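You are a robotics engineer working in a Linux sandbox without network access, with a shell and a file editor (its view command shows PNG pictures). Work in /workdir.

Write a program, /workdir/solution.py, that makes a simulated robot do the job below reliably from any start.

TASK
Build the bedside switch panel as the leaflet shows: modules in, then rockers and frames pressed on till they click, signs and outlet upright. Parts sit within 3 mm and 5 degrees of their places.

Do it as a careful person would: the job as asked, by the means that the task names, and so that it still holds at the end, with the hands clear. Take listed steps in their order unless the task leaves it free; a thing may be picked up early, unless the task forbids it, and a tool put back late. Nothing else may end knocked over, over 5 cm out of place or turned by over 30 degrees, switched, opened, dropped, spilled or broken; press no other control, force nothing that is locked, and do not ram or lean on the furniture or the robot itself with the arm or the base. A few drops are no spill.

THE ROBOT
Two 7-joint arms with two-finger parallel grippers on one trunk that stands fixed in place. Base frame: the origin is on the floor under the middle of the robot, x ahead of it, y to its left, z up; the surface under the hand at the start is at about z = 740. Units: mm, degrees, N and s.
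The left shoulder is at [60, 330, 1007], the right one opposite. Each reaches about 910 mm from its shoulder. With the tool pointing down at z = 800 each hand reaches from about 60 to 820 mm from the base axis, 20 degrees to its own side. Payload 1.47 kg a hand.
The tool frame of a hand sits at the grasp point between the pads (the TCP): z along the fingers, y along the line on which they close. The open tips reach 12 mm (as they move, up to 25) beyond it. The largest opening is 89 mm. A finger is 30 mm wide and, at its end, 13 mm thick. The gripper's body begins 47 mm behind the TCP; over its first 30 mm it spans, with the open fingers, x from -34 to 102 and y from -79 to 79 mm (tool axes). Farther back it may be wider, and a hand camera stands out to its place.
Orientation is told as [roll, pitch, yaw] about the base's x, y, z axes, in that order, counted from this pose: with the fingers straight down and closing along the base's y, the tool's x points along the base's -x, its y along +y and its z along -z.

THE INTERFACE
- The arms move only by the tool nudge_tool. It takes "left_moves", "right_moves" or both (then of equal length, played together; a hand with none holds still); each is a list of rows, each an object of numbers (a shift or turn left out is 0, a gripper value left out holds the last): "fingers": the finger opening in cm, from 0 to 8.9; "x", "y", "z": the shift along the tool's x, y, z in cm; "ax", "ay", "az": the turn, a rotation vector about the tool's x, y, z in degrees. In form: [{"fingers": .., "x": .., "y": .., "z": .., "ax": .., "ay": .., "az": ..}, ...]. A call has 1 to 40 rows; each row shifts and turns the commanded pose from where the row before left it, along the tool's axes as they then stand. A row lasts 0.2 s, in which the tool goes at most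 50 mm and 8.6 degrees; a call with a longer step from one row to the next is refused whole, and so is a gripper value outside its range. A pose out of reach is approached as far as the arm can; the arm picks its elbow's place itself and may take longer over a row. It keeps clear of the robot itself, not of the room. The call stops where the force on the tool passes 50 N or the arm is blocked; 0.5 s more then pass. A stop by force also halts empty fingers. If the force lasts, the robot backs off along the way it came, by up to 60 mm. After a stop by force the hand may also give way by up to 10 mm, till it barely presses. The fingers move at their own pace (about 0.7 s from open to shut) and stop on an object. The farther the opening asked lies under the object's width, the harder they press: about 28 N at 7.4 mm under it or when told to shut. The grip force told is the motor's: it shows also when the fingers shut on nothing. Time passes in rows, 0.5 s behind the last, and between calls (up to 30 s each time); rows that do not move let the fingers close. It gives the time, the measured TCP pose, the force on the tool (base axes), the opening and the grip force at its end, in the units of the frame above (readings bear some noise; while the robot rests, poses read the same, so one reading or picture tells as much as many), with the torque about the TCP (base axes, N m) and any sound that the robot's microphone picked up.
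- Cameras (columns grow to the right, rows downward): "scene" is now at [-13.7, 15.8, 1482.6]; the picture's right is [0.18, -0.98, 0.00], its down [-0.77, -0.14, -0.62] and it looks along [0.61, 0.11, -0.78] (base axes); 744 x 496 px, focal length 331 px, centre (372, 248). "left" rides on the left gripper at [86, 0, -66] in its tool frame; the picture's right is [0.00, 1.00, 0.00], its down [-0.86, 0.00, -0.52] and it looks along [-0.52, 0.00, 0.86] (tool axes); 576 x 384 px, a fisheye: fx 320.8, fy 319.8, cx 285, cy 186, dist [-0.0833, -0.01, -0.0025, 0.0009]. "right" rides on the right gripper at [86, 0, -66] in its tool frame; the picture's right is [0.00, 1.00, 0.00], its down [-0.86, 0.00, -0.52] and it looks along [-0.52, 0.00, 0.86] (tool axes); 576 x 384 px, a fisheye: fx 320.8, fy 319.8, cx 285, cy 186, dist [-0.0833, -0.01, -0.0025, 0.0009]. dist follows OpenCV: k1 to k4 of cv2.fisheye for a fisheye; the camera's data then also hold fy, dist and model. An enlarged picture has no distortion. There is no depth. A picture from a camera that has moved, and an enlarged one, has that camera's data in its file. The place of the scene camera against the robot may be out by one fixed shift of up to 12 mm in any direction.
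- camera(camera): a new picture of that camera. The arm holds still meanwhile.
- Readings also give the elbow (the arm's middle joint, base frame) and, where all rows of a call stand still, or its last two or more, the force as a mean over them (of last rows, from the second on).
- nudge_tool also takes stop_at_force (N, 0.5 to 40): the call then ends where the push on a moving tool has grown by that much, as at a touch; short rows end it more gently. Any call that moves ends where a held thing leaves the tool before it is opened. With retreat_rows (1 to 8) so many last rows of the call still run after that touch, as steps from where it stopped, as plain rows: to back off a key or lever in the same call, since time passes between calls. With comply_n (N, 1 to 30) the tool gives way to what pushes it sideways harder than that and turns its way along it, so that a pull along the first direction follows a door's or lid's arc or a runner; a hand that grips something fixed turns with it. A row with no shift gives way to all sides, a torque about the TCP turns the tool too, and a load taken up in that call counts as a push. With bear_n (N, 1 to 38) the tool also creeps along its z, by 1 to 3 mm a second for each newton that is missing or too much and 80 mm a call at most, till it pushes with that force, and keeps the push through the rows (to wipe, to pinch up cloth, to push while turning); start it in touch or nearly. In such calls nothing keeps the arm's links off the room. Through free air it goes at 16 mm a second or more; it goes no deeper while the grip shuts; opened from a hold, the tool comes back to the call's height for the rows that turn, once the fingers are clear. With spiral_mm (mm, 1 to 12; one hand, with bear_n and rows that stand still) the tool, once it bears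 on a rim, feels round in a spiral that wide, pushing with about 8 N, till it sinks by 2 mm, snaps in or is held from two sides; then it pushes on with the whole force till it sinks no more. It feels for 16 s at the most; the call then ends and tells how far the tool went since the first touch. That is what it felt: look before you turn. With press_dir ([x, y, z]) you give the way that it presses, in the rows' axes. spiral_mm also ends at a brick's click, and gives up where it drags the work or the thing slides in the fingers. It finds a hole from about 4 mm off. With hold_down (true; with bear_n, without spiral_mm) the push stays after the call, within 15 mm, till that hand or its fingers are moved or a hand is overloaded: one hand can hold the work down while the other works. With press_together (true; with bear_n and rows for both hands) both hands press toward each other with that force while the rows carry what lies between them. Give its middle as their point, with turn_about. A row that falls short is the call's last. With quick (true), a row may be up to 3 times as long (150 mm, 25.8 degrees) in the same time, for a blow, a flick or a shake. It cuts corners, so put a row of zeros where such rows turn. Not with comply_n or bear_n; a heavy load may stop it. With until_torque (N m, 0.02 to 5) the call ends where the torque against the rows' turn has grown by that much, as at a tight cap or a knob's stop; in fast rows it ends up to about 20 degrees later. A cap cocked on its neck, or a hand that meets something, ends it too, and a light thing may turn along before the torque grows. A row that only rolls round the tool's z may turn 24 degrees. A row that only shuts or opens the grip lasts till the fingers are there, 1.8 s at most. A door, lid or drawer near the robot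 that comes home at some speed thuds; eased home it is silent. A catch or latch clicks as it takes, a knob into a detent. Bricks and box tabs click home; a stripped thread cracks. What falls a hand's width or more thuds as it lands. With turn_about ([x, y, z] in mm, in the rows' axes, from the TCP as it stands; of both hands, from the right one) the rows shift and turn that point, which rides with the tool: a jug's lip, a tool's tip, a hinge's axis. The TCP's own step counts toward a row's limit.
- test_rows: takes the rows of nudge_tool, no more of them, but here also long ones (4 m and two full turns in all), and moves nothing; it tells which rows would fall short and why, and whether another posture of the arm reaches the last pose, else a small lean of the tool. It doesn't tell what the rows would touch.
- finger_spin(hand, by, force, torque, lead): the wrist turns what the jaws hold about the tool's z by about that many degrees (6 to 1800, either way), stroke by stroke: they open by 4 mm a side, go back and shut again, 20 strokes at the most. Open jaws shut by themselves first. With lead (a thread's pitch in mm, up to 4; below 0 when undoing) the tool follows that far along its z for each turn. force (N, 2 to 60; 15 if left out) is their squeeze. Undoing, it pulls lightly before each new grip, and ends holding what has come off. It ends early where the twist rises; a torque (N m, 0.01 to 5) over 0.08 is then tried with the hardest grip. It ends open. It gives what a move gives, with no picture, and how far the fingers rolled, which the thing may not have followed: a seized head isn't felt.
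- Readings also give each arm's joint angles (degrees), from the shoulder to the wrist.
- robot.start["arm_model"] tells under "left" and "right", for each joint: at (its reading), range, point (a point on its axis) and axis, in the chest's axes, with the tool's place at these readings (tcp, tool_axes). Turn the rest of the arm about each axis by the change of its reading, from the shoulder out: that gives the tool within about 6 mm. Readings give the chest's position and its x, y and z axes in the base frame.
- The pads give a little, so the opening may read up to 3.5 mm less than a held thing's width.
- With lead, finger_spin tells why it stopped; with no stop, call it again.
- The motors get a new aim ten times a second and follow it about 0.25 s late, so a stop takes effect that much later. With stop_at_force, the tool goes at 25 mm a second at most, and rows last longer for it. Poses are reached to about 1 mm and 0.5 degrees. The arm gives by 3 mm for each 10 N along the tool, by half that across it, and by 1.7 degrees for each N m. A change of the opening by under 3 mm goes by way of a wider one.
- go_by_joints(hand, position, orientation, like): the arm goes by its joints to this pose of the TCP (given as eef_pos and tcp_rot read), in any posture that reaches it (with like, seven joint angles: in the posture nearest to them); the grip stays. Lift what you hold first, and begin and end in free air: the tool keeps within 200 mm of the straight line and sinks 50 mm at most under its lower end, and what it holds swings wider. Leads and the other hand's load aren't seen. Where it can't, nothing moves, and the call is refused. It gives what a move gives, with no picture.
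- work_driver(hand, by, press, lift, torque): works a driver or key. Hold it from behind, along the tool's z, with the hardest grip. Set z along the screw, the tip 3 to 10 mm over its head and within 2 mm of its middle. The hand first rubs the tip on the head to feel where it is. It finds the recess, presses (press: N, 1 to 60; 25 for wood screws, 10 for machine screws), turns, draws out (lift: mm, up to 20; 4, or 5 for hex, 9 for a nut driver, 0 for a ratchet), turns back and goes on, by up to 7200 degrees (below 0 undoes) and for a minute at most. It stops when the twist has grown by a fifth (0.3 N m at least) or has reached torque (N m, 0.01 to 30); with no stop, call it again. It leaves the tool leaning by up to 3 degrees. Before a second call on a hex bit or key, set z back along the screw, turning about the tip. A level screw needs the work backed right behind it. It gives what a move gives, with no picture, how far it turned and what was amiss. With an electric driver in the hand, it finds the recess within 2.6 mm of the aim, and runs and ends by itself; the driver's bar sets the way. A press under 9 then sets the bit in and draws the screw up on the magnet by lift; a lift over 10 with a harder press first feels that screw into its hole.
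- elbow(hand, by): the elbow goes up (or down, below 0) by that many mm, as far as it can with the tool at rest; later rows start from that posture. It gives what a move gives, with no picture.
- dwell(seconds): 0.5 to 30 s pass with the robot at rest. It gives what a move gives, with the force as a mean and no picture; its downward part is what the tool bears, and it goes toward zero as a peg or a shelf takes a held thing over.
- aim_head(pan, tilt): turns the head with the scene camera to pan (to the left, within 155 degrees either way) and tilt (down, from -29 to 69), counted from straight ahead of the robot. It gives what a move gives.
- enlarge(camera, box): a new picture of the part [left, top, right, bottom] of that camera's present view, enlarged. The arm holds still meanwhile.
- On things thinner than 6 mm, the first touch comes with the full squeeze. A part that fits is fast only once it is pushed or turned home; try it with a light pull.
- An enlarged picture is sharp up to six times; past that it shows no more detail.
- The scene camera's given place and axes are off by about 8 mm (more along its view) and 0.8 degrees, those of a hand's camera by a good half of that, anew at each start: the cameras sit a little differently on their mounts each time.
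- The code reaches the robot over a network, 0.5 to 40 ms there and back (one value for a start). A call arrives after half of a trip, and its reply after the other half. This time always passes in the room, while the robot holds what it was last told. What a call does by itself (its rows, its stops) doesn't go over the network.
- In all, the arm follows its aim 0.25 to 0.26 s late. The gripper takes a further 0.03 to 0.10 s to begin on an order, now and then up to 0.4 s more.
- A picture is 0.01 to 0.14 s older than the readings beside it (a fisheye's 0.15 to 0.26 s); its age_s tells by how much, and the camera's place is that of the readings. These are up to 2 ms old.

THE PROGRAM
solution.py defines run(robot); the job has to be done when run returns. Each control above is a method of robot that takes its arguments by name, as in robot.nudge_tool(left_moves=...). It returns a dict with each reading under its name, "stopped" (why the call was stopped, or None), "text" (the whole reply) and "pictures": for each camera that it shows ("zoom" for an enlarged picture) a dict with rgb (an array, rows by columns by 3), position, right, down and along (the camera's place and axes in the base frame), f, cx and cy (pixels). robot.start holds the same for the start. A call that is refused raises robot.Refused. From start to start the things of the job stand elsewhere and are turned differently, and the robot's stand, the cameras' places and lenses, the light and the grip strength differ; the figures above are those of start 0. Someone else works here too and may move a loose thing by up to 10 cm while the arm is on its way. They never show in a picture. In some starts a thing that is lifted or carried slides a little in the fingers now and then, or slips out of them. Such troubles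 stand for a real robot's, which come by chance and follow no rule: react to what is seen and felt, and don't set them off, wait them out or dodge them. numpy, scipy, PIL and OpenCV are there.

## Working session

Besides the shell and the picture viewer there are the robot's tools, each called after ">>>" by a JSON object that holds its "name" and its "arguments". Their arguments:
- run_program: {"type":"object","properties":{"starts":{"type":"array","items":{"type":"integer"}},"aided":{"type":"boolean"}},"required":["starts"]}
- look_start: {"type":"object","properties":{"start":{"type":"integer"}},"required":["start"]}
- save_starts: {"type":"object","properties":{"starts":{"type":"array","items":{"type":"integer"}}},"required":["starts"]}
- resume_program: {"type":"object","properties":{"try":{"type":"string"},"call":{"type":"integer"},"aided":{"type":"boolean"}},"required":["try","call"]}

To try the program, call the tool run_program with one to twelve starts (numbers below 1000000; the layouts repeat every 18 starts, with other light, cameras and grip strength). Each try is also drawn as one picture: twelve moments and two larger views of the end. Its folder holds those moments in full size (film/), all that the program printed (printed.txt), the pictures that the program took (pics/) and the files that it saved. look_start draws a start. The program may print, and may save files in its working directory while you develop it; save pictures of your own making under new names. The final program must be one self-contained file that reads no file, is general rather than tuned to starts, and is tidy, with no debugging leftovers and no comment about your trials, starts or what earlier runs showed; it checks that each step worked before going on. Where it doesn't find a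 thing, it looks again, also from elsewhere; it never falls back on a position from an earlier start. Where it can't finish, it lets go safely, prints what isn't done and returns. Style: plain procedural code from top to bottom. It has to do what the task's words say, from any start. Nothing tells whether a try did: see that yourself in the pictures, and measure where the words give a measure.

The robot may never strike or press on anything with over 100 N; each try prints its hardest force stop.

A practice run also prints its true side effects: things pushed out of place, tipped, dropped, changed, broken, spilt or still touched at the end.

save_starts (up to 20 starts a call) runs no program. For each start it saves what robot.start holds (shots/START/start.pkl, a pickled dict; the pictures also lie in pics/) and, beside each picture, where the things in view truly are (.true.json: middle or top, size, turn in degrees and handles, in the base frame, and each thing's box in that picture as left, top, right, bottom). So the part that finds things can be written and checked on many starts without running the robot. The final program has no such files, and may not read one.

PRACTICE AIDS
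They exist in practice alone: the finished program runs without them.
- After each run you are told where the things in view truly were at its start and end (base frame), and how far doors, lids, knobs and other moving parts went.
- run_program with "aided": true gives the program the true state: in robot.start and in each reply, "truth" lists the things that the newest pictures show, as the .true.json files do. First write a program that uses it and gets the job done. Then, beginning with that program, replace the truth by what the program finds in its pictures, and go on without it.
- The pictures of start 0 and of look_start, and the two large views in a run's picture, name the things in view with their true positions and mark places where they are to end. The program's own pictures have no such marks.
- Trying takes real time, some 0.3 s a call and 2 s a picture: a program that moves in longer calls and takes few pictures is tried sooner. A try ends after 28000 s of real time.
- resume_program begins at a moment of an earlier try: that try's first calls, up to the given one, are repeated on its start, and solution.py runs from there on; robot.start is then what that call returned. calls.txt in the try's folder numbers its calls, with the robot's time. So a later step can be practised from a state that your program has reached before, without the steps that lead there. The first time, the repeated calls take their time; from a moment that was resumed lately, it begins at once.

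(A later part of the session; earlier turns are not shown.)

```bash
cd /workdir; cat src/03_vision.py src/04_find.py
```

```text
# ---------------------------------------------------------------- pictures

DOWNWARD = np.diag([1.0, -1.0, -1.0])
MAP_SCALE = 1.5


def logarithm(rgb):
    return np.log(rgb.astype(np.float32) + 20)


def view_of(picture):
    """A picture with its pinhole camera. It is kept as logarithms, so that shade only adds a constant."""
    u, _, v = np.linalg.svd(np.array([picture["right"], picture["down"], picture["along"]]).T)
    return Record(image=logarithm(picture["rgb"]), eye=pose(picture["position"], u @ v), f=picture["f"],
                  centre=np.array([picture["cx"], picture["cy"]]) - 0.5, screens=[], white=np.zeros(3))


def project(view, points):
    local = (points - view.eye[:3, 3]) @ view.eye[:3, :3]
    return local[..., :2] / np.maximum(local[..., 2:], 1e-3) * view.f + view.centre


def rays(view, pixels):
    local = np.concatenate([(pixels - view.centre) / view.f, np.ones_like(pixels[..., :1])], -1)
    return local @ view.eye[:3, :3].T


def on_level(view, pixels, level):
    ways = rays(view, np.asarray(pixels, float))
    return view.eye[:3, 3] + ways * (level - view.eye[2, 3]) / ways[..., 2:]


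def lens(view):
    return np.array([[view.f, 0, view.centre[0]], [0, view.f, view.centre[1]], [0, 0, 1]])


def redrawn(view, axes, f, centre, size):
    """The view as another camera at the same place would see it; not a number where it shows nothing."""
    result = Record(**{**vars(view), "eye": pose(view.eye[:3, 3], axes), "f": f, "centre": np.asarray(centre, float)})
    warp = lens(result) @ axes.T @ view.eye[:3, :3] @ np.linalg.inv(lens(view))
    result.image = cv2.warpPerspective(view.image, warp, tuple(int(n) for n in size), borderValue=(np.nan,) * 3)
    return result


def from_above(view, middle, reach, scale=MAP_SCALE):
    """The view redrawn so that the level plane through the middle shows true to scale."""
    offset = (middle - view.eye[:3, 3]) @ DOWNWARD
    half = np.ceil(np.broadcast_to(reach, 2) * scale)
    fineness = view.f / length(offset) / scale
    if fineness > 1.5:
        view = Record(**{**vars(view), "image": cv2.GaussianBlur(view.image, (0, 0), 0.35 * fineness)})
    return redrawn(view, DOWNWARD, scale * offset[2], half - scale * offset[:2], 2 * half + 1)


def stitched(whole, tiles):
    """One sharp view from enlarged tiles, each brought to the exposure of the whole picture."""
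    f = tiles[0].f
    centres = np.array([tile.centre * f / tile.f for tile in tiles])
    centre = centres.max(0)
    size = centre - centres.min(0) + tiles[0].image.shape[1::-1]
    result = redrawn(whole, whole.eye[:3, :3], f, centre, size)
    for tile in tiles:
        image = redrawn(tile, whole.eye[:3, :3], f, centre, size).image
        own, wanted = (np.exp(one[::4, ::4, 1]) - 20 for one in (image, result.image))
        lit = (own > 40) & (own < 245) & (wanted > 0)
        gain = float(np.median(wanted[lit] / own[lit])) if lit.any() else 1.0
        np.copyto(result.image, logarithm((np.exp(image) - 20) * gain), where=np.isfinite(image))
    return result


def sample(image, pixels):
    pixels = pixels.astype(np.float32)
    return cv2.remap(image, pixels[..., 0], pixels[..., 1], cv2.INTER_LINEAR, borderValue=(np.nan,) * 3)


def in_sight(view, thing, at, points):
    """Which of a thing's points neither the thing itself nor one of the view's screens hides."""
    eye = view.eye[:3, 3]
    clear = ~hidden(points, moved(inverse(at), eye), thing.blocks)
    for place, blocks in view.screens:
        clear &= ~hidden(moved(inverse(place) @ at, points), moved(inverse(place), eye), blocks)
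    return clear


def match_edges(view, thing, at, radius):
    """Pairs a thing's edge points with the picture's nearest edges, at most a radius (mm) away.

    Gives the points, the normals of the planes through the camera and those edges, and weights."""
    clear = in_sight(view, thing, at, thing.points)
    points, ways, shares = thing.points[clear], thing.ways[clear], thing.shares[clear]
    if len(points) == 0:
        return points, points, shares
    pixels = project(view, moved(at, points))
    along = project(view, moved(at, points + ways)) - pixels
    scales = view.f / length(moved(at, points) - view.eye[:3, 3])
    along /= length(along)[:, None] + 1e-9
    across = along[:, ::-1] * [1, -1]
    spans = np.maximum(radius * scales, 2.0)
    steps = np.arange(-math.ceil(min(spans.max(), 40)) - 3, math.ceil(min(spans.max(), 40)) + 3.1, 0.5)
    lines = pixels[:, None] + steps[:, None] * across[:, None]
    strides = (along * np.maximum(0.4 * scales, 0.8)[:, None])[:, None]
    profiles = np.mean([sample(view.image, lines + k * strides) for k in (-2, -1, 0, 1, 2)], axis=0)
    slope = np.gradient(np.exp(-0.5 * (np.arange(-5, 6) / 1.6) ** 2) / 4)[None]
    strengths = np.nan_to_num(length(cv2.filter2D(profiles, -1, slope))) * 2
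    peaks = (strengths > np.roll(strengths, 1, 1)) & (strengths >= np.roll(strengths, -1, 1))
    peaks &= (np.abs(steps) <= spans[:, None]) & (strengths > 0.012)
    merits = peaks * np.sqrt(np.minimum(strengths, 0.25)) * np.exp(-(steps / spans[:, None]) ** 2)
    best, rows = merits.argmax(1), np.arange(len(points))
    before, peak, after = (strengths[rows, best + k] for k in (-1, 0, 1))
    offsets = steps[best] + 0.25 * (before - after) / np.minimum(before - 2 * peak + after, -1e-9)
    found = merits[rows, best] > 0
    spots = (pixels + offsets[:, None] * across)[found]
    normals = np.cross(rays(view, spots), rays(view, spots + along[found]))
    return points[found], normals / length(normals)[:, None], (shares * np.minimum(peak / 0.06, 1))[found]


def fit(thing, guess, views, radii, spread, anchor=np.eye(4), level=None):
    """Moves a thing from a guessed pose till its edges lie on those of the views.

    The spread tells how far it may shift and turn along the axes of the anchor, a pose in the thing's
    frame. A level (height, spread) tells where its lowest corner rests."""
    base, state = guess @ anchor, np.zeros(6)
    spread = np.asarray(spread, float)
    at = guess
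    for radius in radii:
        matches = [(view.eye[:3, 3], view.f, *match_edges(view, thing, at, radius)) for view in views]
        for _ in range(3):
            pivot = moved(at, anchor[:3, 3])
            rows, misses = [np.diag(1 / spread)], [state / spread]
            for eye, f, points, normals, weights in matches:
                places = moved(at, points)
                miss = ((places - eye) * normals).sum(1)
                noise = np.maximum(radius / 3, 0.6 * length(places - eye) / f)
                weights = np.sqrt(weights / 8 / (1 + (miss / noise) ** 2) ** 2) / noise
                rows.append(levers(base, places - pivot, normals) * weights[:, None])
                misses.append(miss * weights)
            if level:
                places = moved(at, thing.corners)
                lowest = places[places[:, 2] < places[:, 2].min() + 1.5].mean(0)
                rows.append(levers(base, (lowest - pivot)[None], Z[None]) / level[1])
                misses.append([(places[:, 2].min() - level[0]) / level[1]])
            state -= np.linalg.lstsq(np.concatenate(rows), np.concatenate(misses), rcond=None)[0]
            at = base @ pose(state[:3], turn(state[3:])) @ inverse(anchor)
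    return at


def levers(axes, arms, normals):
    """How fast points leave their planes as a thing shifts along the axes and turns about them."""
    return np.hstack([normals @ axes[:3, :3], np.radians(np.cross(arms, normals) @ axes[:3, :3])])


def agreement(view, thing, at, within):
    """The share of a thing's edges in sight that the picture shows at their place."""
    points, normals, weights = match_edges(view, thing, at, 1.5 * within)
    close = np.abs(((moved(at, points) - view.eye[:3, 3]) * normals).sum(1)) < within
    shown = np.isfinite(sample(view.image, project(view, moved(at, thing.points))[None])[0, :, 0])
    return weights[close].sum() / max(thing.shares[shown & in_sight(view, thing, at, thing.points)].sum(), 40)


# ---------------------------------------------------------------- finding things in pictures

EDGE_WAYS = 8
COLOURS = {"red": (5, 1.0), "orange": (36, 1.2), "yellow": (54, 1.4), "green": (132, 0.68), "blue": (208, 0.95),
           "purple": (276, 0.6)}


def ramp(values, zero, one):
    return np.clip((values - zero) / (one - zero), 0, 1)


def paint_maps(view):
    """For each paint, how much each pixel looks like it, from 0 to 1."""
    image = np.nan_to_num(view.image - view.white.astype(np.float32))
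    red, green, blue = np.moveaxis(cv2.GaussianBlur(image, (0, 0), 0.8), 2, 0)
    warmth, tint = red - blue, green - (red + blue) / 2
    hue, depth = np.degrees(np.arctan2(1.732 * (green - blue), 2 * red - green - blue)), np.hypot(0.866 * warmth, tint)
    above_ground = green - cv2.blur(green, (31, 31))
    plain = ramp(np.abs(tint), 0.11, 0.05)
    maps = {"grey": plain * ramp(warmth, -0.14, -0.07) * ramp(warmth, 0.12, 0.05),
            "white": plain * ramp(np.abs(warmth), 0.17, 0.08) * ramp(above_ground, -0.5, 0),
            "cream": ramp(above_ground, 0.05, 0.2) * ramp(depth, 0.35, 0.2), "dark": ramp(above_ground, -0.1, -0.4)}
    for paint, (own_hue, own_depth) in COLOURS.items():
        tolerance = (14, 7) if own_hue < 60 else (35, 20)
        maps[paint] = ramp(depth / own_depth, 0.35, 0.6) * ramp(np.abs(wrapped(hue - own_hue)), *tolerance)
    return maps


def evidence(view):
    """Layers that tell for each pixel how much it speaks for an edge of each way, and for each paint."""
    image = cv2.GaussianBlur(view.image, (0, 0), 0.6)
    known = cv2.erode(np.isfinite(image[..., 0]).astype(np.uint8), np.ones((3, 3)))
    for place, blocks in view.screens:
        known[silhouette(view, place, blocks)] = 0
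    dx, dy = (np.nan_to_num(cv2.Sobel(image, -1, k, 1 - k)) / 8 for k in (1, 0))
    crests = cv2.Canny(*(np.int16(d * 4000) for d in (dx, dy)), 20, 40, L2gradient=True) > 0
    xx, yy, xy = (dx * dx).sum(2), (dy * dy).sum(2), (dx * dy).sum(2)
    way = np.arctan2(2 * xy, xx - yy) / (2 * np.pi) * EDGE_WAYS + EDGE_WAYS / 2
    strength = crests * ramp(np.sqrt(xx + yy), 0.008, 0.05)
    lines = [strength * ramp(np.abs((way - k + EDGE_WAYS / 2) % EDGE_WAYS - EDGE_WAYS / 2), 1.4, 0.7)
             for k in range(EDGE_WAYS)]
    clutter = np.minimum(cv2.GaussianBlur(strength, (0, 0), 1.0) * 2.5, 1)
    maps = paint_maps(view)
    paints = [2 * maps[paint] - 1 - clutter * (paint in ("grey", "white")) for paint in PAINTS]
    sharp, soft = ([np.minimum(cv2.GaussianBlur(line, (0, 0), blur) * 2.6 * blur, 1) - 0.4 for line in lines]
                   for blur in (1.1, 2.2))
    sharp, soft = (np.array(layers + paints, np.float32) * known for layers in (sharp, soft))
    return Record(view=view, sharp=sharp, soft=np.ascontiguousarray(soft[:, ::2, ::2]), known=known)


def silhouette(view, at, blocks):
    mask = np.zeros(view.image.shape[:2], np.uint8)
    for one in blocks:
        outline = np.clip(project(view, moved(at, corners(one))), -1e4, 1e4)
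        cv2.fillConvexPoly(mask, cv2.convexHull(np.round(outline * 8).astype(np.int32)), 1, shift=3)
    return mask > 0


def probes(view, thing, poses):
    """For each pose: the pixel, the evidence layer and the weight of each of a thing's sample points."""
    axes, places = poses[:, :3, :3], poses[:, None, :3, 3]
    eyes = (view.eye[:3, 3] - places) @ axes
    points = np.concatenate([thing.points, thing.spots])
    pixels = project(view, points @ axes.transpose(0, 2, 1) + places)
    along = project(view, (thing.points + thing.ways) @ axes.transpose(0, 2, 1) + places) - pixels[:, :len(thing.points)]
    ways = np.round(np.arctan2(along[..., 1], along[..., 0]) / np.pi * EDGE_WAYS).astype(int) % EDGE_WAYS
    layers = np.hstack([ways, np.tile(thing.paints + EDGE_WAYS, (len(poses), 1))])
    sights = eyes / length(eyes)[..., None]
    weights = np.hstack([thing.shares * np.sqrt(1 - (sights[:, 0] @ thing.ways.T) ** 2),
                         0.06 * np.abs(sights[:, 0] @ thing.facings.T)])
    return pixels, layers, weights * ~hidden(points, eyes[:, 0], thing.blocks)


def worth(maps, thing, at):
    """How much the picture speaks for a thing at a pose, and which share that is of the most it could."""
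    (pixels,), (layers,), (weights,) = probes(maps.view, thing, at[None])
    columns, rows = np.clip(np.round(pixels).astype(int), 0, np.array(maps.known.shape[::-1]) - 1).T
    total = weights @ maps.sharp[layers, rows, columns]
    most = weights * np.where(layers < EDGE_WAYS, 0.6, 1)
    return total, total / max(most @ maps.known[rows, columns], 0.4 * most.sum())


def sweep(maps, thing, poses, reach):
    """Slides each pose about within reach and gives them at their best places, the best first."""
    steps = round(reach * MAP_SCALE / 2)
    windows = sliding_window_view(maps.soft, (2 * steps + 1,) * 2, (1, 2))
    results = []
    for at, pixels, layers, weights in zip(poses, *probes(maps.view, thing, np.array(poses))):
        columns, rows = np.round(pixels / 2).astype(int).T - steps
        use = (weights > 0) & (rows >= 0) & (columns >= 0) & (rows < windows.shape[1]) & (columns < windows.shape[2])
        totals = np.tensordot(weights[use].astype(np.float32), windows[layers[use], rows[use], columns[use]], 1)
        row, column = np.unravel_index(totals.argmax(), totals.shape)
        results.append((totals.max(), shifted(at, np.array([column - steps, steps - row, 0]) * 2 / MAP_SCALE)))
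    return sorted(results, key=lambda result: -result[0])


def rough_panel(view):
    """Where the panel is in a view: a red plate but for its bays and its label."""
    scale = 0.25
    above = from_above(view, np.array([520, 60, PANEL_TOP]), (520, 720), 4 * scale)
    redness = ramp(np.nan_to_num(above.image[..., 0] - above.image[..., 1]), 0.25, 0.5)
    redness = cv2.resize(redness, None, fx=0.25, fy=0.25, interpolation=cv2.INTER_AREA)
    layers = [(PANEL_BODY, 1), (LABEL, -3)] + [(block(60, 76, 0, 0, x), -1.2) for x in BAYS]
    best = []
    for yaw in range(0, 360, 4):
        pattern = np.zeros((111, 111), np.float32)
        for one, value in layers:
            outline = (corners(one) @ turn(Z * yaw).T @ DOWNWARD)[:, :2] * scale + 55
            cv2.fillConvexPoly(pattern, cv2.convexHull(np.round(outline * 8).astype(np.int32)), value, shift=3)
        _, score, _, spot = cv2.minMaxLoc(cv2.matchTemplate(redness, pattern, cv2.TM_CCORR))
        best.append((score, yaw, spot))
    score, yaw, spot = max(best)
    return pose(on_level(above, (np.array(spot) + 55.375) * 4, PANEL_TOP), turn(Z * yaw)), score


def find_leaflet(view, mat):
    """The leaflet leans back behind the mat. Gives its pose and how well its outline agrees."""
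    guess = mat @ pose((0, 240, -8))
    maps = evidence(from_above(view, guess[:3, 3], (330, 400)))
    poses = [guess @ pose(axes=turn(Z * yaw) @ turn(X * LEAFLET_LEAN)) for yaw in range(-20, 21)]
    found = []
    for _, at in sweep(maps, LEAFLET_FOOT, poses, 100)[:5]:
        for _ in range(2):
            at = fit(LEAFLET, at, [view], (12, 8, 5, 3, 2), (12, 12, 1, 0.5, 0.2, 2), pose(axes=turn(X * -LEAFLET_LEAN)))
        found.append((agreement(view, LEAFLET, at, 2.5), at))
    return max(found, key=lambda one: one[0])[::-1]


def inside(at, body, points, margin=0.0):
    """Which points lie over a level block that is grown by a margin."""
    local = moved(inverse(at), points)[..., :2]
    return ((local > body[0, :2] - margin) & (local < body[1, :2] + margin)).all(-1)


def ground(job, points, margin=0.0):
    return np.select([inside(job.panel, PANEL_BODY, points, margin), inside(job.mat, MAT_BODY, points, margin)],
                     [PANEL_TOP, MAT_TOP], TABLE_TOP)


def lowest(thing, at):
    return moved(at, thing.corners)[:, 2].min()


def lean(at):
    """How far a thing is from lying square on one of its sides."""
    return math.degrees(math.acos(min(np.abs(at[2, :3]).max(), 1)))


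def attitudes(thing, fallen):
    """The ways in which a part may rest: upright, leaning, on a side and, after a fall, any way up."""
    leans = [Y * angle for angle in (-38, -19, 19, 38)] + [X * angle for angle in (-17, 17)]
    tips = {"module": [Z * 0, Y * 87, Y * 72] + leans[1:3] + leans[4:], "outlet": [Z * 0] + leans[1:3] + leans[4:],
            "rocker": [Z * 0, Y * 180, Y * 90, Y * -90] + leans,
            "frame": [Z * 0, X * 10, X * -10, Y * 10, Y * -10]}[thing.family]
    if fallen and thing.family != "frame":
        tips += [Y * 90, Y * -90, X * 90, X * -90, Y * 165, Y * -165, Y * 50, Y * -50, X * 45, X * -45]
    return [turn(Z * yaw) @ turn(tip) for tip in tips
            for yaw in range(0, 180 if thing.family == "frame" or thing.family == "module" and length(tip) < 20 else 360,
                             6 if thing.family == "frame" else 10)]


def strangeness(job, thing, at, level):
    """A toll on poses in which a part would float, lean on nothing or reach into what it rests on."""
    points = moved(at, np.concatenate([thing.points, thing.corners]))
    middle = moved(at, thing.middle)
    sunk = max((ground(job, points, -3) - points[:, 2]).max() - 2.5, 0)
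    floats = ground(job, middle, 4) < level
    free = np.ptp(ground(job, points, 6)) == 0 and level > TABLE_TOP
    return min(0.04 * sunk + 0.3 * floats + ramp(lean(at), 4, 8) * (0.25 if free else 0.04), 0.8)


def locate(job, kinds, view, spot, reach, guesses=(), fallen=False):
    """The part of one of these kinds that best explains the view about a spot."""
    sharp = view.f / length(spot - view.eye[:3, 3]) > 2.5
    maps = evidence(from_above(view, spot, reach + 95))
    radii = (3, 2, 1.2, 0.8) if sharp else (3, 2, 1.5)
    best = Record(worth=-math.inf, quality=0)
    for kind in kinds:
        thing = SHAPES[kind]
        poses = [pose(spot - axes @ thing.middle, axes) for axes in attitudes(thing, fallen)]
        starts = list(guesses)
        for _, at in sweep(maps, thing, poses, reach):
            if len(starts) < 6 and all(length(turn_vector(at.T @ other)) > 22 for other in starts):
                starts.append(at)
        for start in starts:
            middle, eye = moved(start, thing.middle), view.eye[:3, 3]
            for level in np.unique(ground(job, middle + 35 * (2 * CORNERS - 1))):
                at = shifted(start, (middle - eye) * (level - lowest(thing, start)) / (middle[2] - eye[2]))
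                tip = 10 if sharp or lean(at) > 5 or level == TABLE_TOP else 2
                at = fit(thing, at, [view], radii, (8, 8, 8, tip, tip, 10), pose(thing.middle, at[:3, :3].T),
                         (level, 2.0 if sharp else 0.3))
                total, quality = worth(maps, thing, at)
                total -= abs(total) * strangeness(job, thing, at, level)
                if total > best.worth:
                    best = Record(kind=kind, at=at, worth=total, quality=quality)
    return best


def blobs(mask, core, ring=None):
    """How well a round patch about each pixel is filled, less how well a ring around it is (radii in mm)."""
    distance = np.hypot(*np.mgrid[-60:61:2, -60:61:2])
    kernel = np.zeros_like(distance)
    for radii, sign in ((core, 1), (ring, -1)):
        if radii:
            patch = (distance >= radii[0]) & (distance <= radii[1])
            kernel += sign * patch / patch.sum()
    return cv2.filter2D(mask, -1, kernel)


def survey(job, view, missing, fallen=False):
    """Looks for parts of the missing kinds on the table; the view's screens cover all that is known."""
    middle = job.mat[:3, 3] + Z * 10
    above = from_above(view, middle, (330, 590))
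    maps = paint_maps(above)
    bright = ramp(np.nan_to_num(above.image[..., 1] - view.white[1], nan=-1), 0.06, 0.17)
    maps["white"] *= bright
    maps["grey"] *= (1 - bright) * ramp(np.nan_to_num(above.image[..., 1] - view.white[1], nan=-2), -1, -0.6)
    crests = cv2.Canny(np.uint8(np.nan_to_num(above.image - 3).clip(0, 2.55) * 100), 20, 50)
    busy = ramp(cv2.blur(crests / np.float32(255), (67, 67)) * MAP_SCALE, 0.03, 0.06)
    small = redrawn(above, DOWNWARD, above.f / 3, (above.centre - 1) / 3, np.array(bright.shape[::-1]) // 3)
    maps = {paint: cv2.resize(one * busy, small.image.shape[1::-1], interpolation=cv2.INTER_AREA) for paint, one in maps.items()}
    rounds = [(["frame"], "white", (33, 43), (0, 22)), (["outlet"], "white", (0, 24), (48, 56))]
    rounds += [([paint + " rocker"], paint, (0, 10), (32, 40)) for paint in COLOURS]
    rounds += [(["wide module", "narrow module"], "grey", (0, 14), (40, 48))]
    rounds += [([paint + " rocker" for paint in COLOURS], "white", (0, 9), (32, 40))]
    missing, found = list(missing), []
    free = ~silhouette(small, job.leaflet, [LEAFLET_BODY])
    for kinds, paint, core, ring in rounds:
        tried = np.zeros(free.shape, np.uint8)
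        failures = 0
        while failures < 4 and set(kinds) & set(missing):
            for place, blocks in view.screens:
                free &= ~silhouette(small, place, blocks)
            DBG[paint] = maps[paint] * free
            promise = blobs(maps[paint] * free, core, ring) * free * (tried == 0)
            _, top, _, pixel = cv2.minMaxLoc(promise)
            if top < 0.1:
                break
            spot = on_level(small, pixel, middle[2])
            part = locate(job, [kind for kind in kinds if kind in missing or "module" in kind], view, spot, 20, (), fallen)
            cv2.circle(tried, pixel, 9, 1, -1)
            TRACE.append((kinds, spot, top, part))
            if part.quality < 0.4 or part.kind not in missing:
                failures += 1
                continue
            missing.remove(part.kind)
            found.append(part)
            view.screens.append((part.at, SHAPES[part.kind].hull))
    return found


TRACE = []
DBG = {}
```

```bash
cd /workdir; cat dev/lib0.py; cat dev/cal0.py; cat dev/tools.py; cat dev/t6.py; cat dev/build.sh
```

```text
import math, pickle, time
import numpy as np, cv2
from scipy.spatial.transform import Rotation
from types import SimpleNamespace
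X,Y,Z=np.eye(3)
SHOULDER={'left':np.array([60.,330,1007]),'right':np.array([60.,-330,1007])}
def rot(v): return Rotation.from_rotvec(np.asarray(v,float),degrees=True).as_matrix()
def rotvec(R): return Rotation.from_matrix(R).as_rotvec(degrees=True)
def pose(p=(0,0,0),R=np.eye(3)):
    T=np.eye(4);T[:3,:3]=R;T[:3,3]=p;return T
def wrap(a): return (a+180)%360-180
DOWN=np.diag([-1.,1,-1])
def down(p,yaw,pitch=0): return pose(p,rot(Z*yaw)@DOWN@rot(Y*pitch))
def azimuth(h,p): d=p-SHOULDER[h]; return math.degrees(math.atan2(d[1],d[0]))
def split(h,T):
    z=T[:3,2]; a=np.cross(-Z,z); s=np.linalg.norm(a)
    swing=a/max(s,1e-9)*math.degrees(math.atan2(s,-z[2]))
    x=rot(-swing)@T[:3,0]
    return swing,wrap(math.degrees(math.atan2(x[1],x[0]))-azimuth(h,T[:3,3]))
def join(h,p,swing,w): return pose(p,rot(swing)@down(p,w+azimuth(h,p)+180)[:3,:3])
def line(h,A,B,step=45,turn=8,j7=None):
    (sa,wa),(sb,wb)=split(h,A),split(h,B)
    if j7 is not None and abs(j7)>100 and abs(wa+j7)>180: wa-=360*np.sign(wa)
    d=B[:3,3]-A[:3,3]
    n=max(1,math.ceil(np.linalg.norm(d)/step))
    while True:
        P=[join(h,A[:3,3]+t*d,sa+t*(sb-sa),wa+t*(wb-wa)) for t in np.linspace(0,1,n+1)]
        m=max(np.linalg.norm(rotvec(a[:3,:3].T@b[:3,:3])) for a,b in zip(P,P[1:]))
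        if m<=turn: return P
        n=math.ceil(n*m/turn)
def rows_of(P,f=None):
    out=[]
    for a,b in zip(P,P[1:]):
        D=np.linalg.inv(a)@b
        r=dict(zip(('x','y','z','ax','ay','az'),map(float,np.r_[D[:3,3]/10,rotvec(D[:3,:3])])))
        if f is not None: r['fingers']=f/10
        out.append(r)
    return out
class B:
    def __init__(s,robot):
        s.r=robot; s.last=dict(robot.start); s.log=[]; s.aim={h:s.tcp(h) for h in SHOULDER}; s.t0=time.time()
    def upd(s,r):
        s.last.update({k:v for k,v in r.items() if k!='pictures'}); return r
    def tcp(s,h): return pose(s.last[h+'_eef_pos'],Rotation.from_euler('xyz',s.last[h+'_tcp_rot'],degrees=True).as_matrix()@DOWN)
    def home(s,h,T):
        p=T[:3,3]; az=azimuth(h,p); w=split(h,T)[1]
        like=[az if h=='right' else -az,0,0,120,0,70,-w]
        r=s.upd(s.r.go_by_joints(hand=h,position=p.tolist(),orientation=Rotation.from_matrix(T[:3,:3]@DOWN).as_euler('xyz',degrees=True).tolist(),like=like))
        s.aim[h]=T; s.say(h,r,'home')
    def go(s,h,T,f=None,step=45,turn=8,still=0,say=None,**kw):
        rows=rows_of(line(h,s.aim[h],T,step,turn,s.last[h+'_joint angles'][6]),f)+[{}]*still
        while rows:
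            r=s.upd(s.r.nudge_tool(**{h+'_moves':rows[:40]},**kw)); rows=rows[40:]
            if r['stopped']: break
        s.aim[h]=s.tcp(h) if r['stopped'] or 'out of reach' in r['text'] or 'bear_n' in kw or 'comply_n' in kw else T
        if say or r['stopped']: s.say(h,r,say)
        return r
    def raw(s,h,rows,say='raw',**kw):
        r=s.upd(s.r.nudge_tool(**{h+'_moves':rows},**kw)); s.aim[h]=s.tcp(h); s.say(h,r,say); return r
    def say(s,h,r,tag=''):
        ex=[l for l in r['text'].split('\n') if not l.startswith(('left_','right_','chest','time_s','head pan')) and 'joints allow' not in l]
        print(tag,r['time_s'],f'({time.time()-s.t0:.0f})',h[0],r[h+'_eef_pos'],r[h+'_tcp_rot'],'err',np.round(s.tcp(h)[:3,3]-s.aim[h][:3,3],1),'F',r[h+'_contact_force'],'op',r[h+'_opening'],r[h+'_finger_force'],ex or '')
    def grip(s,h,f):
        r=s.upd(s.r.nudge_tool(**{h+'_moves':[dict(fingers=f/10)]})); s.say(h,r,'grip'); return r
    def shot(s,h,pt,span,tag=''):
        T=s.tcp(h); c=s.r.start['pictures'][h]
        A=T[:3,:3]@np.array([[0,1,0],[-.856,0,-.517],[-.517,0,.856]]).T
        v=A.T@(np.array(pt)-T[:3,3]-T[:3,:3]@[86,0,-66.]); th=np.arccos(v[2]/np.linalg.norm(v)); k=c['dist']
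        u=v[:2]/max(1e-9,np.linalg.norm(v[:2]))*th*(1+k[0]*th**2+k[1]*th**4)*c['f']+[c['cx'],c['cy']]
        u[0]=np.clip(u[0],span/2,576-span/2);u[1]=np.clip(u[1],span/2,384-span/2)
        r=s.r.enlarge(camera=h,box=[int(x) for x in (u[0]-span/2,u[1]-span/2,u[0]+span/2,u[1]+span/2)])
        z=dict(r['pictures']['zoom'],hand=h,tcp=T,tag=tag,joints=s.last[h+'_joint angles'],opening=s.last[h+'_opening'],truth=r.get('truth'))
        s.log.append(z); return z
    def save(s): pickle.dump(s.log,open('log.pkl','wb'))
def lookpose(pt,yaw,pitch,dist,ang=25):
    R=down((0,0,0),yaw,pitch)[:3,:3]
    a=np.radians(ang); d=np.array([-np.sin(a),0,np.cos(a)])
    return pose(np.array(pt)-R@(np.array([86,0,-66.])+d*dist),R)
def exact(b,h,T,f=None,tol=.4,n=5,say='exact'):
    r=b.go(h,T,f,still=2)
    for i in range(n):
        e=T[:3,3]-b.tcp(h)[:3,3]
        if np.linalg.norm(e*[1,1,.6])<tol: break
        r=b.go(h,pose(b.aim[h][:3,3]+e*(.9 if i==0 else .6),T[:3,:3]),still=1)
    print(say,i,np.round(b.tcp(h)[:3,3]-T[:3,3],1),np.round(rotvec(b.tcp(h)[:3,:3]@T[:3,:3].T),1))
    return r
def rel(b,h,d,**kw): return b.go(h,pose(b.aim[h][:3,3]+d,b.aim[h][:3,:3]),**kw)
import sys; sys.path.insert(0,'dev')
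from rect import *
from scipy.spatial.transform import Rotation as Rot
from scipy.optimize import least_squares
L=[z for z in pickle.load(open(sys.argv[1],"rb")) if z.get("tag","panel")=="panel"]
def model(d):
    pitch,hl,a,b=d; P=[];T=[]
    for k in range(4):
        c=(k-1.5)*pitch
        for s in (1,-1):
            for t in np.linspace(-.9,.9,15):
                P+= [(c+t*hl,s*a,0),(c+t*hl,s*b,0)]; T+=[(1,0,0)]*2
            for t in np.linspace(.2,.8,5):
                P+= [(c+hl,s*(a+t*(b-a)),0),(c-hl,s*(a+t*(b-a)),0)]; T+=[(0,1,0)]*2
    P=np.array(P);T=np.array(T,float)
    N=np.zeros_like(P)
    for i,p in enumerate(P):
        c=(np.round(p[0]/pitch+1.5)-1.5)*pitch
        if T[i,0]: N[i,1]=np.sign(np.sign(p[1])*(a+b)/2-p[1])
        else: N[i,0]=np.sign(c-p[0])
    return P,T,N
def pr(z,x,P):
    A=np.array([z['right'],z['down'],z['along']]).T
    U,_,V=np.linalg.svd(A);A=U@V
    o=x[4:10] if z['hand']=='right' else x[10:16]
    t=z['position']+A@o[:3]; A=A@Rot.from_rotvec(o[3:],degrees=True).as_matrix()
    W=P@Rot.from_euler('z',x[3],degrees=True).as_matrix().T+x[:3]
    v=(W-t)@A
    return v[:,:2]/v[:,2:]*z['f']+[z['cx'],z['cy']]
x=np.r_[430.3,139.5,777,-89.8,-.1,1.65,-2.2,0,.37,0,np.zeros(6),89,36,22.5,38]
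for rad in (14,10,6,4,3,3):
    obs=[]
    P,T,N=model(x[16:])
    for z in L:
        u=pr(z,x,P); t=pr(z,x,P+T)-u; t/=np.linalg.norm(t,axis=1)[:,None]; n=t[:,::-1]*[1,-1]
        n*=np.sign(((pr(z,x,P+N)-u)*n).sum(1))[:,None]
        s=np.arange(-rad,rad+.1,.5)
        g=cv2.GaussianBlur(z['rgb'][...,1].astype(np.float32),(0,0),.7)
        q=(u[:,None]+s[None,:,None]*n[:,None]-.5).astype(np.float32)
        pf=cv2.remap(g,q[...,0],q[...,1],cv2.INTER_CUBIC)
        d=np.gradient(pf,axis=1)*2; k=np.clip(d.argmax(1),1,len(s)-2); i=np.arange(len(k))
        off=s[k]+.5*.5*(d[i,k-1]-d[i,k+1])/(d[i,k-1]-2*d[i,k]+d[i,k+1]-1e-9)
        ok=(d[i,k]>6)&(u>rad+2).all(1)&(u<574-rad).all(1)&(abs(off)<rad)
        obs.append((ok,u+off[:,None]*n,n))
    def res(x,cat=True):
        P,_,_=model(x[16:])
        r=[((pr(z,x,P)-q)*n).sum(1)[ok] for z,(ok,q,n) in zip(L,obs)]
        return np.concatenate(r+[x[4:16]*.01]) if cat else r
    x=least_squares(res,x,loss='cauchy',f_scale=rad/6).x
print(np.round(x,2))
for z,r,(ok,q,n) in zip(L,res(x,False),obs):
    g=abs(r)<2
    sh=np.linalg.lstsq(n[ok][g],r[g],rcond=None)[0]
    print(z['hand'],len(r),np.round(np.median(abs(r)),2),np.round(sh,2),np.round(np.median(abs(r-n[ok]@sh)),2))
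import sys,glob,pickle,json,time
sys.path.insert(0,'/workdir/dev')
from sol import *
np.set_printoptions(suppress=True,precision=2,linewidth=170)
def scene(s):
    out,_=pickle.load(open(glob.glob(f'/workdir/runs/01[123]_start{s}/scene.pkl')[0],'rb'))
    tiles=out[1:]
    return stitched(view_of(out[0]),[view_of(t) for t in tiles])
def rgb(view,gain=0): return np.nan_to_num(np.exp(view.image+gain)-20).clip(0,255).astype(np.uint8)
def draw(im,view,thing,at,col=(255,0,255),k=1,r=1):
    ok=in_sight(view,thing,at,thing.points)
    for u in project(view,moved(at,thing.points[ok])): cv2.circle(im,tuple(np.round(((u+.5)*k-.5)*16).astype(int).clip(-1e6,1e6).astype(int).tolist()),int(r*16),col,-1,cv2.LINE_AA,4)
def save(name,im): cv2.imwrite('/workdir/pics/'+name,np.ascontiguousarray(im[...,::-1]))
def grid(ims,cols):
    h=max(i.shape[0] for i in ims);w=max(i.shape[1] for i in ims); W=np.zeros((h*((len(ims)+cols-1)//cols),w*cols,3),np.uint8)
    for k,i in enumerate(ims): W[k//cols*h:k//cols*h+i.shape[0],k%cols*w:k%cols*w+i.shape[1]]=i
    return W
def truth(s):
    out=[]
    for c in ('scene','left','right'):
        for t in json.load(open(f'/workdir/shots/{s%18}/pics/000_{c}.true.json'))['things']:
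            if not any(o['name']==t['name'] and o['centre']==t['centre'] for o in out): out.append(t)
    return out
def show(at): return f"{np.round(at[:3,3],1)} yaw {bearing(at[:3,0]):.1f} up {np.round(at[:3,2],2)}"
def aligned(s):
    v=scene(s); P,_=rough_panel(v)
    Q=fit(PANEL,P,[v],(8,6,4,3),(10,10,12,1,1,4)); Q=fit(PANEL,Q,[v],(2,1.5,1),(10,10,12,1,1,4))
    K=pose([Q[0,3],Q[1,3],PANEL_TOP],turn(Z*-90)); v.eye=K@inverse(Q)@v.eye
    return v,K
def lines_shape(lines,counts,blocks=()):
    P=[];W=[];S=[]
    for (a,b),n in zip(lines,counts):
        a=np.array(a,float);b=np.array(b,float)
        P+=[a+(b-a)*(k+.5)/n for k in range(n)];W+=[(b-a)/length(b-a)]*n;S+=[length(b-a)/n]*n
    return Record(points=np.array(P),ways=np.array(W),shares=np.array(S),blocks=np.array(blocks).reshape(-1,2,3),corners=np.zeros((1,3)))
def rect(x0,x1,y0,y1,z): return [[(x0,y0,z),(x1,y0,z)],[(x0,y1,z),(x1,y1,z)],[(x0,y0,z),(x0,y1,z)],[(x1,y0,z),(x1,y1,z)]]
def fit_dims(fn,d0,cases,radii,sig=3,spacing=4):
    """fn(d)->(lines,blocks); cases=[(view,pose)] with fixed poses"""
    d=np.array(d0,float); counts=[max(1,round(length(np.subtract(b,a))/spacing)) for a,b in fn(d)[0]]
    for r in radii:
        sh=lines_shape(fn(d)[0],counts,fn(d)[1]); obs=[]
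        for v,at in cases:
            p,n,w=match_edges(v,sh,at,r); idx=length(p[:,None]-sh.points).argmin(1) if len(p) else np.zeros(0,int); obs.append((idx,n,w))
        def res(e):
            P=lines_shape(fn(e)[0],counts).points
            return np.concatenate([((moved(at,P[i])-v.eye[:3,3])*n).sum(1)*np.sqrt(w/spacing) for (v,at),(i,n,w) in zip(cases,obs)]+[(e-d0)/sig*.2])
        d=least_squares(res,d,loss='cauchy',f_scale=r/3).x
    return d,np.median(np.abs(res(d)))
def prepared(s):
    v=scene(s); v.eye,K=pickle.load(open(f'/tmp/al{s}.pkl','rb'))
    pts=np.array([(x+dx,y,0.) for x in BAYS for y in (-30,30) for dx in (-20,0,20)])
    v.white=np.nanmedian(sample(v.image,project(v,moved(K,pts))[None])[0],0)
    return v,Record(panel=K,mat=K@pose((0,80,-28)))
from tools import *
import sol
cv2.setNumThreads(1)
ALL=['wide module']*4+['narrow module']*3+['outlet']+[c+' rocker' for c in 'red green blue orange yellow yellow purple'.split()]+['frame']*4
def one(s):
    v,job=prepared(s)
    try: job.leaflet=pickle.load(open(f'/tmp/leaf{s}.pkl','rb'))
    except Exception: job.leaflet=find_leaflet(v,job.mat)[0]; pickle.dump(job.leaflet,open(f'/tmp/leaf{s}.pkl','wb'))
    v.screens=[(job.panel,[PANEL_BODY])]
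    sol.TRACE.clear(); t=time.time(); F=survey(job,v,ALL); t=time.time()-t
    pickle.dump((F,job),open(f'/tmp/found{s}.pkl','wb'))
    T=truth(s); C=np.array([moved(p.at,SHAPES[p.kind].middle) for p in F]); TC=np.array([x['centre'] for x in T])
    D=TC[:,None]-C[None]; j=length(D).argmin(1); off=np.median(D[np.arange(len(T)),j],0)*[1,1,0]; D=D-off; j=length(D).argmin(1)
    msg=[]; ims=[]; v.screens=[]
    for i,x in enumerate(T):
        p=F[j[i]]; e=D[i,j[i]]; tilt=angle_between(p.at[:3,2],Z); w=SHAPES[p.kind].grip[1,0]*2
        if length(e)>3.5 or abs(tilt-x['tilt'])>8 or abs(w-x['size'][0])>2:
            c=TC[i]-off; a=from_above(v,c,45,2.5); im=rgb(a); lab='none'
            near=[q for _,_,_,q in sol.TRACE if hasattr(q,'at') and length(moved(q.at,SHAPES[q.kind].middle)-c)<30]
            if near:
                q=max(near,key=lambda q:q.worth); draw(im,a,SHAPES[q.kind],q.at,r=.7); lab=f'{q.kind[:8]} q{q.quality:.2f} t{angle_between(q.at[:3,2],Z):.0f}'
            im=np.ascontiguousarray(np.rot90(im)); cv2.putText(im,f"{s} {x['name'][:6]} t{x['tilt']} e{length(e):.0f}",(2,12),0,.45,(0,255,255),1); cv2.putText(im,lab,(2,220),0,.45,(0,255,255),1); ims.append(im)
    rej=[round(float(p.quality),2) for k,_,_,p in sol.TRACE if not any(p is f for f in F)]
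    a=from_above(v,job.mat[:3,3]+Z*10,(235,490),1); im=rgb(a)
    for p in F: draw(im,a,SHAPES[p.kind],p.at,r=.6)
    save(f'f{s}.png',np.rot90(im))
    return f"{s}:n={len(F)} {t:.0f}s q{min(p.quality for p in F):.2f} rej{len(rej)} {max(rej,default=0)} bad{len(ims)}",ims
if __name__=='__main__':
    from multiprocessing import Pool
    S=list(map(int,sys.argv[1:])) or list(range(18))+[18,23,30]
    R=list(Pool(2).imap(one,S)); print(' | '.join(r for r,_ in R)); ims=sum([i for _,i in R],[])
    if ims: save('m.png',grid(ims,8))
cd /workdir; cat src/0*.py > dev/sol.py; [ "$1" = "final" ] && cp dev/sol.py solution.py; wc -l dev/sol.py
```

View /workdir/start0/pics/000_scene.png

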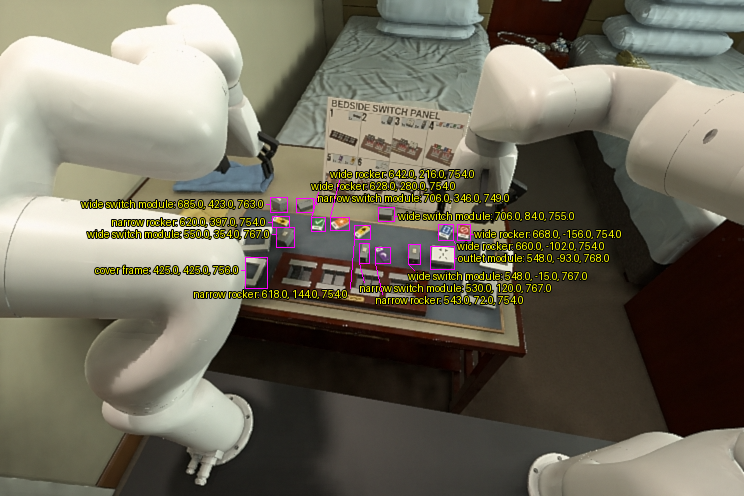

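```bash
cd /workdir; ls runs; cat solution.py; cat runs/009_start0/calls.txt | cut -c1-170 | head -80; ls runs/009_start0 runs/009_start0/pics | head -60; ls pics | head -100; ls /tmp/*.pkl | wc -l
```

```text
002_start1
003_start0
004_start0
006_start0
007_start0
008_start0
009_start0
010_start0
011_start18
011_start23
011_start30
012_start0
012_start1
012_start10
012_start11
012_start2
012_start3
012_start4
012_start5
012_start6
012_start7
012_start8
012_start9
013_start12
013_start13
013_start14
013_start15
013_start16
013_start17
import sys
sys.path.insert(0,'/workdir/dev')
from lib0 import *
def run(robot):
    b=B(robot)
    for h,s in (('left',1),('right',-1)):
        T=down([200,s*620,1060],-s*110); p=T[:3,3]; az=azimuth(h,p); w=split(h,T)[1]
        robot.go_by_joints(hand=h,position=p.tolist(),orientation=[0,0,-s*110],like=[-s*az,-30,0,140,0,80,-w])
    robot.aim_head(pan=5,tilt=55)
    r=robot.camera(camera='scene'); c=r['pictures']['scene']; out=[c]; truth=r.get('truth')
    P=np.array([[x,y,740] for x,ys in ((170,(-480,560)),(880,(-560,660))) for y in ys]+[[1000,0,1030]])
    q=(P-c['position'])@np.array([c['right'],c['down'],c['along']]).T; u=q[:,:2]/q[:,2:]*c['f']+[c['cx'],c['cy']]
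    lo=np.maximum(u.min(0),0);hi=np.minimum(u.max(0),[744,496]); 
    size=np.array([744,496])*c['f']/1300; n=np.ceil((hi-lo)/size).astype(int)
    for y in np.linspace(lo[1],hi[1]-size[1],n[1]):
        for x in np.linspace(lo[0],hi[0]-size[0],n[0]):
            out.append(robot.enlarge(camera='scene',box=[int(x),int(y),int(x+size[0]),int(y+size[1])])['pictures']['zoom'])
    pickle.dump((out,truth),open('scene.pkl','wb'))

1 3.8 s go_by_joints
2 6.2 s go_by_joints
3 8.3 s nudge_tool
4 9.4 s nudge_tool
5 10.5 s nudge_tool
6 11.4 s nudge_tool
7 13.1 s nudge_tool
8 13.9 s nudge_tool
9 14.9 s nudge_tool
10 15.8 s nudge_tool
11 17.2 s nudge_tool
12 18.2 s nudge_tool
13 19.9 s nudge_tool
14 21.1 s nudge_tool
15 22.0 s nudge_tool
16 22.0 s enlarge
17 24.1 s nudge_tool
18 30.4 s nudge_tool
19 31.7 s nudge_tool
20 33.0 s nudge_tool
21 34.3 s nudge_tool
22 35.6 s nudge_tool
23 37.4 s nudge_tool
24 38.5 s nudge_tool
25 38.5 s enlarge
26 39.7 s nudge_tool
27 40.7 s nudge_tool
28 41.8 s nudge_tool
29 43.2 s nudge_tool
30 44.1 s nudge_tool
31 45.0 s nudge_tool
32 45.9 s nudge_tool
33 46.8 s nudge_tool
34 48.6 s nudge_tool
35 49.7 s nudge_tool
36 51.0 s nudge_tool
37 52.1 s nudge_tool
38 53.0 s nudge_tool
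39 53.9 s nudge_tool
40 54.8 s nudge_tool
41 55.7 s nudge_tool
42 56.6 s nudge_tool
43 56.6 s enlarge
44 58.0 s nudge_tool
45 74.9 s nudge_tool
46 76.2 s nudge_tool
47 77.5 s nudge_tool
48 78.8 s nudge_tool
49 80.2 s nudge_tool
50 81.9 s nudge_tool
51 83.0 s nudge_tool
52 83.0 s enlarge
53 85.3 s nudge_tool
54 87.0 s nudge_tool
55 88.1 s nudge_tool
56 89.0 s nudge_tool
57 89.9 s nudge_tool
58 90.8 s nudge_tool
59 91.7 s nudge_tool
60 92.6 s nudge_tool
61 93.7 s nudge_tool
62 94.6 s nudge_tool
63 95.9 s nudge_tool
64 97.1 s nudge_tool
65 98.0 s nudge_tool
66 98.9 s nudge_tool
67 99.8 s nudge_tool
68 100.7 s nudge_tool
69 101.6 s nudge_tool
70 101.6 s enlarge
71 106.2 s nudge_tool
72 107.5 s nudge_tool
73 109.4 s nudge_tool
74 110.7 s nudge_tool
75 112.3 s nudge_tool
76 113.2 s nudge_tool
77 114.3 s nudge_tool
78 114.3 s enlarge
79 116.0 s nudge_tool
80 117.1 s nudge_tool
runs/009_start0:
calls.txt
film
film.png
log.pkl
pics
printed.txt
solution.py

runs/009_start0/pics:
000_left.json
000_left.png
000_right.json
000_right.png
000_scene.json
000_scene.png
019_zoom.json
019_zoom.png
031_zoom.json
031_zoom.png
053_zoom.json
053_zoom.png
064_zoom.json
064_zoom.png
086_zoom.json
086_zoom.png
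096_zoom.json
096_zoom.png
116_zoom.json
116_zoom.png
127_zoom.json
127_zoom.png
148_zoom.json
148_zoom.png
158_zoom.json
158_zoom.png
161_zoom.json
161_zoom.png
163_zoom.json
163_zoom.png
a.png
all0.png
all1.png
b.png
c.png
f0.png
f1.png
f10.png
f11.png
f12.png
f13.png
f14.png
f15.png
f16.png
f17.png
f18.png
f2.png
f23.png
f3.png
f30.png
f4.png
f5.png
f6.png
f7.png
f8.png
f9.png
g0.png
g1.png
g10.png
g11.png
g12.png
g13.png
g14.png
g15.png
g16.png
g17.png
g18.png
g2.png
g23.png
g3.png
g30.png
g4.png
g5.png
g6.png
g7.png
g8.png
g9.png
m.png
m2.png
mos0.png
mos12.png
mos14.png
mos15.png
mos2.png
mos9.png
63
```

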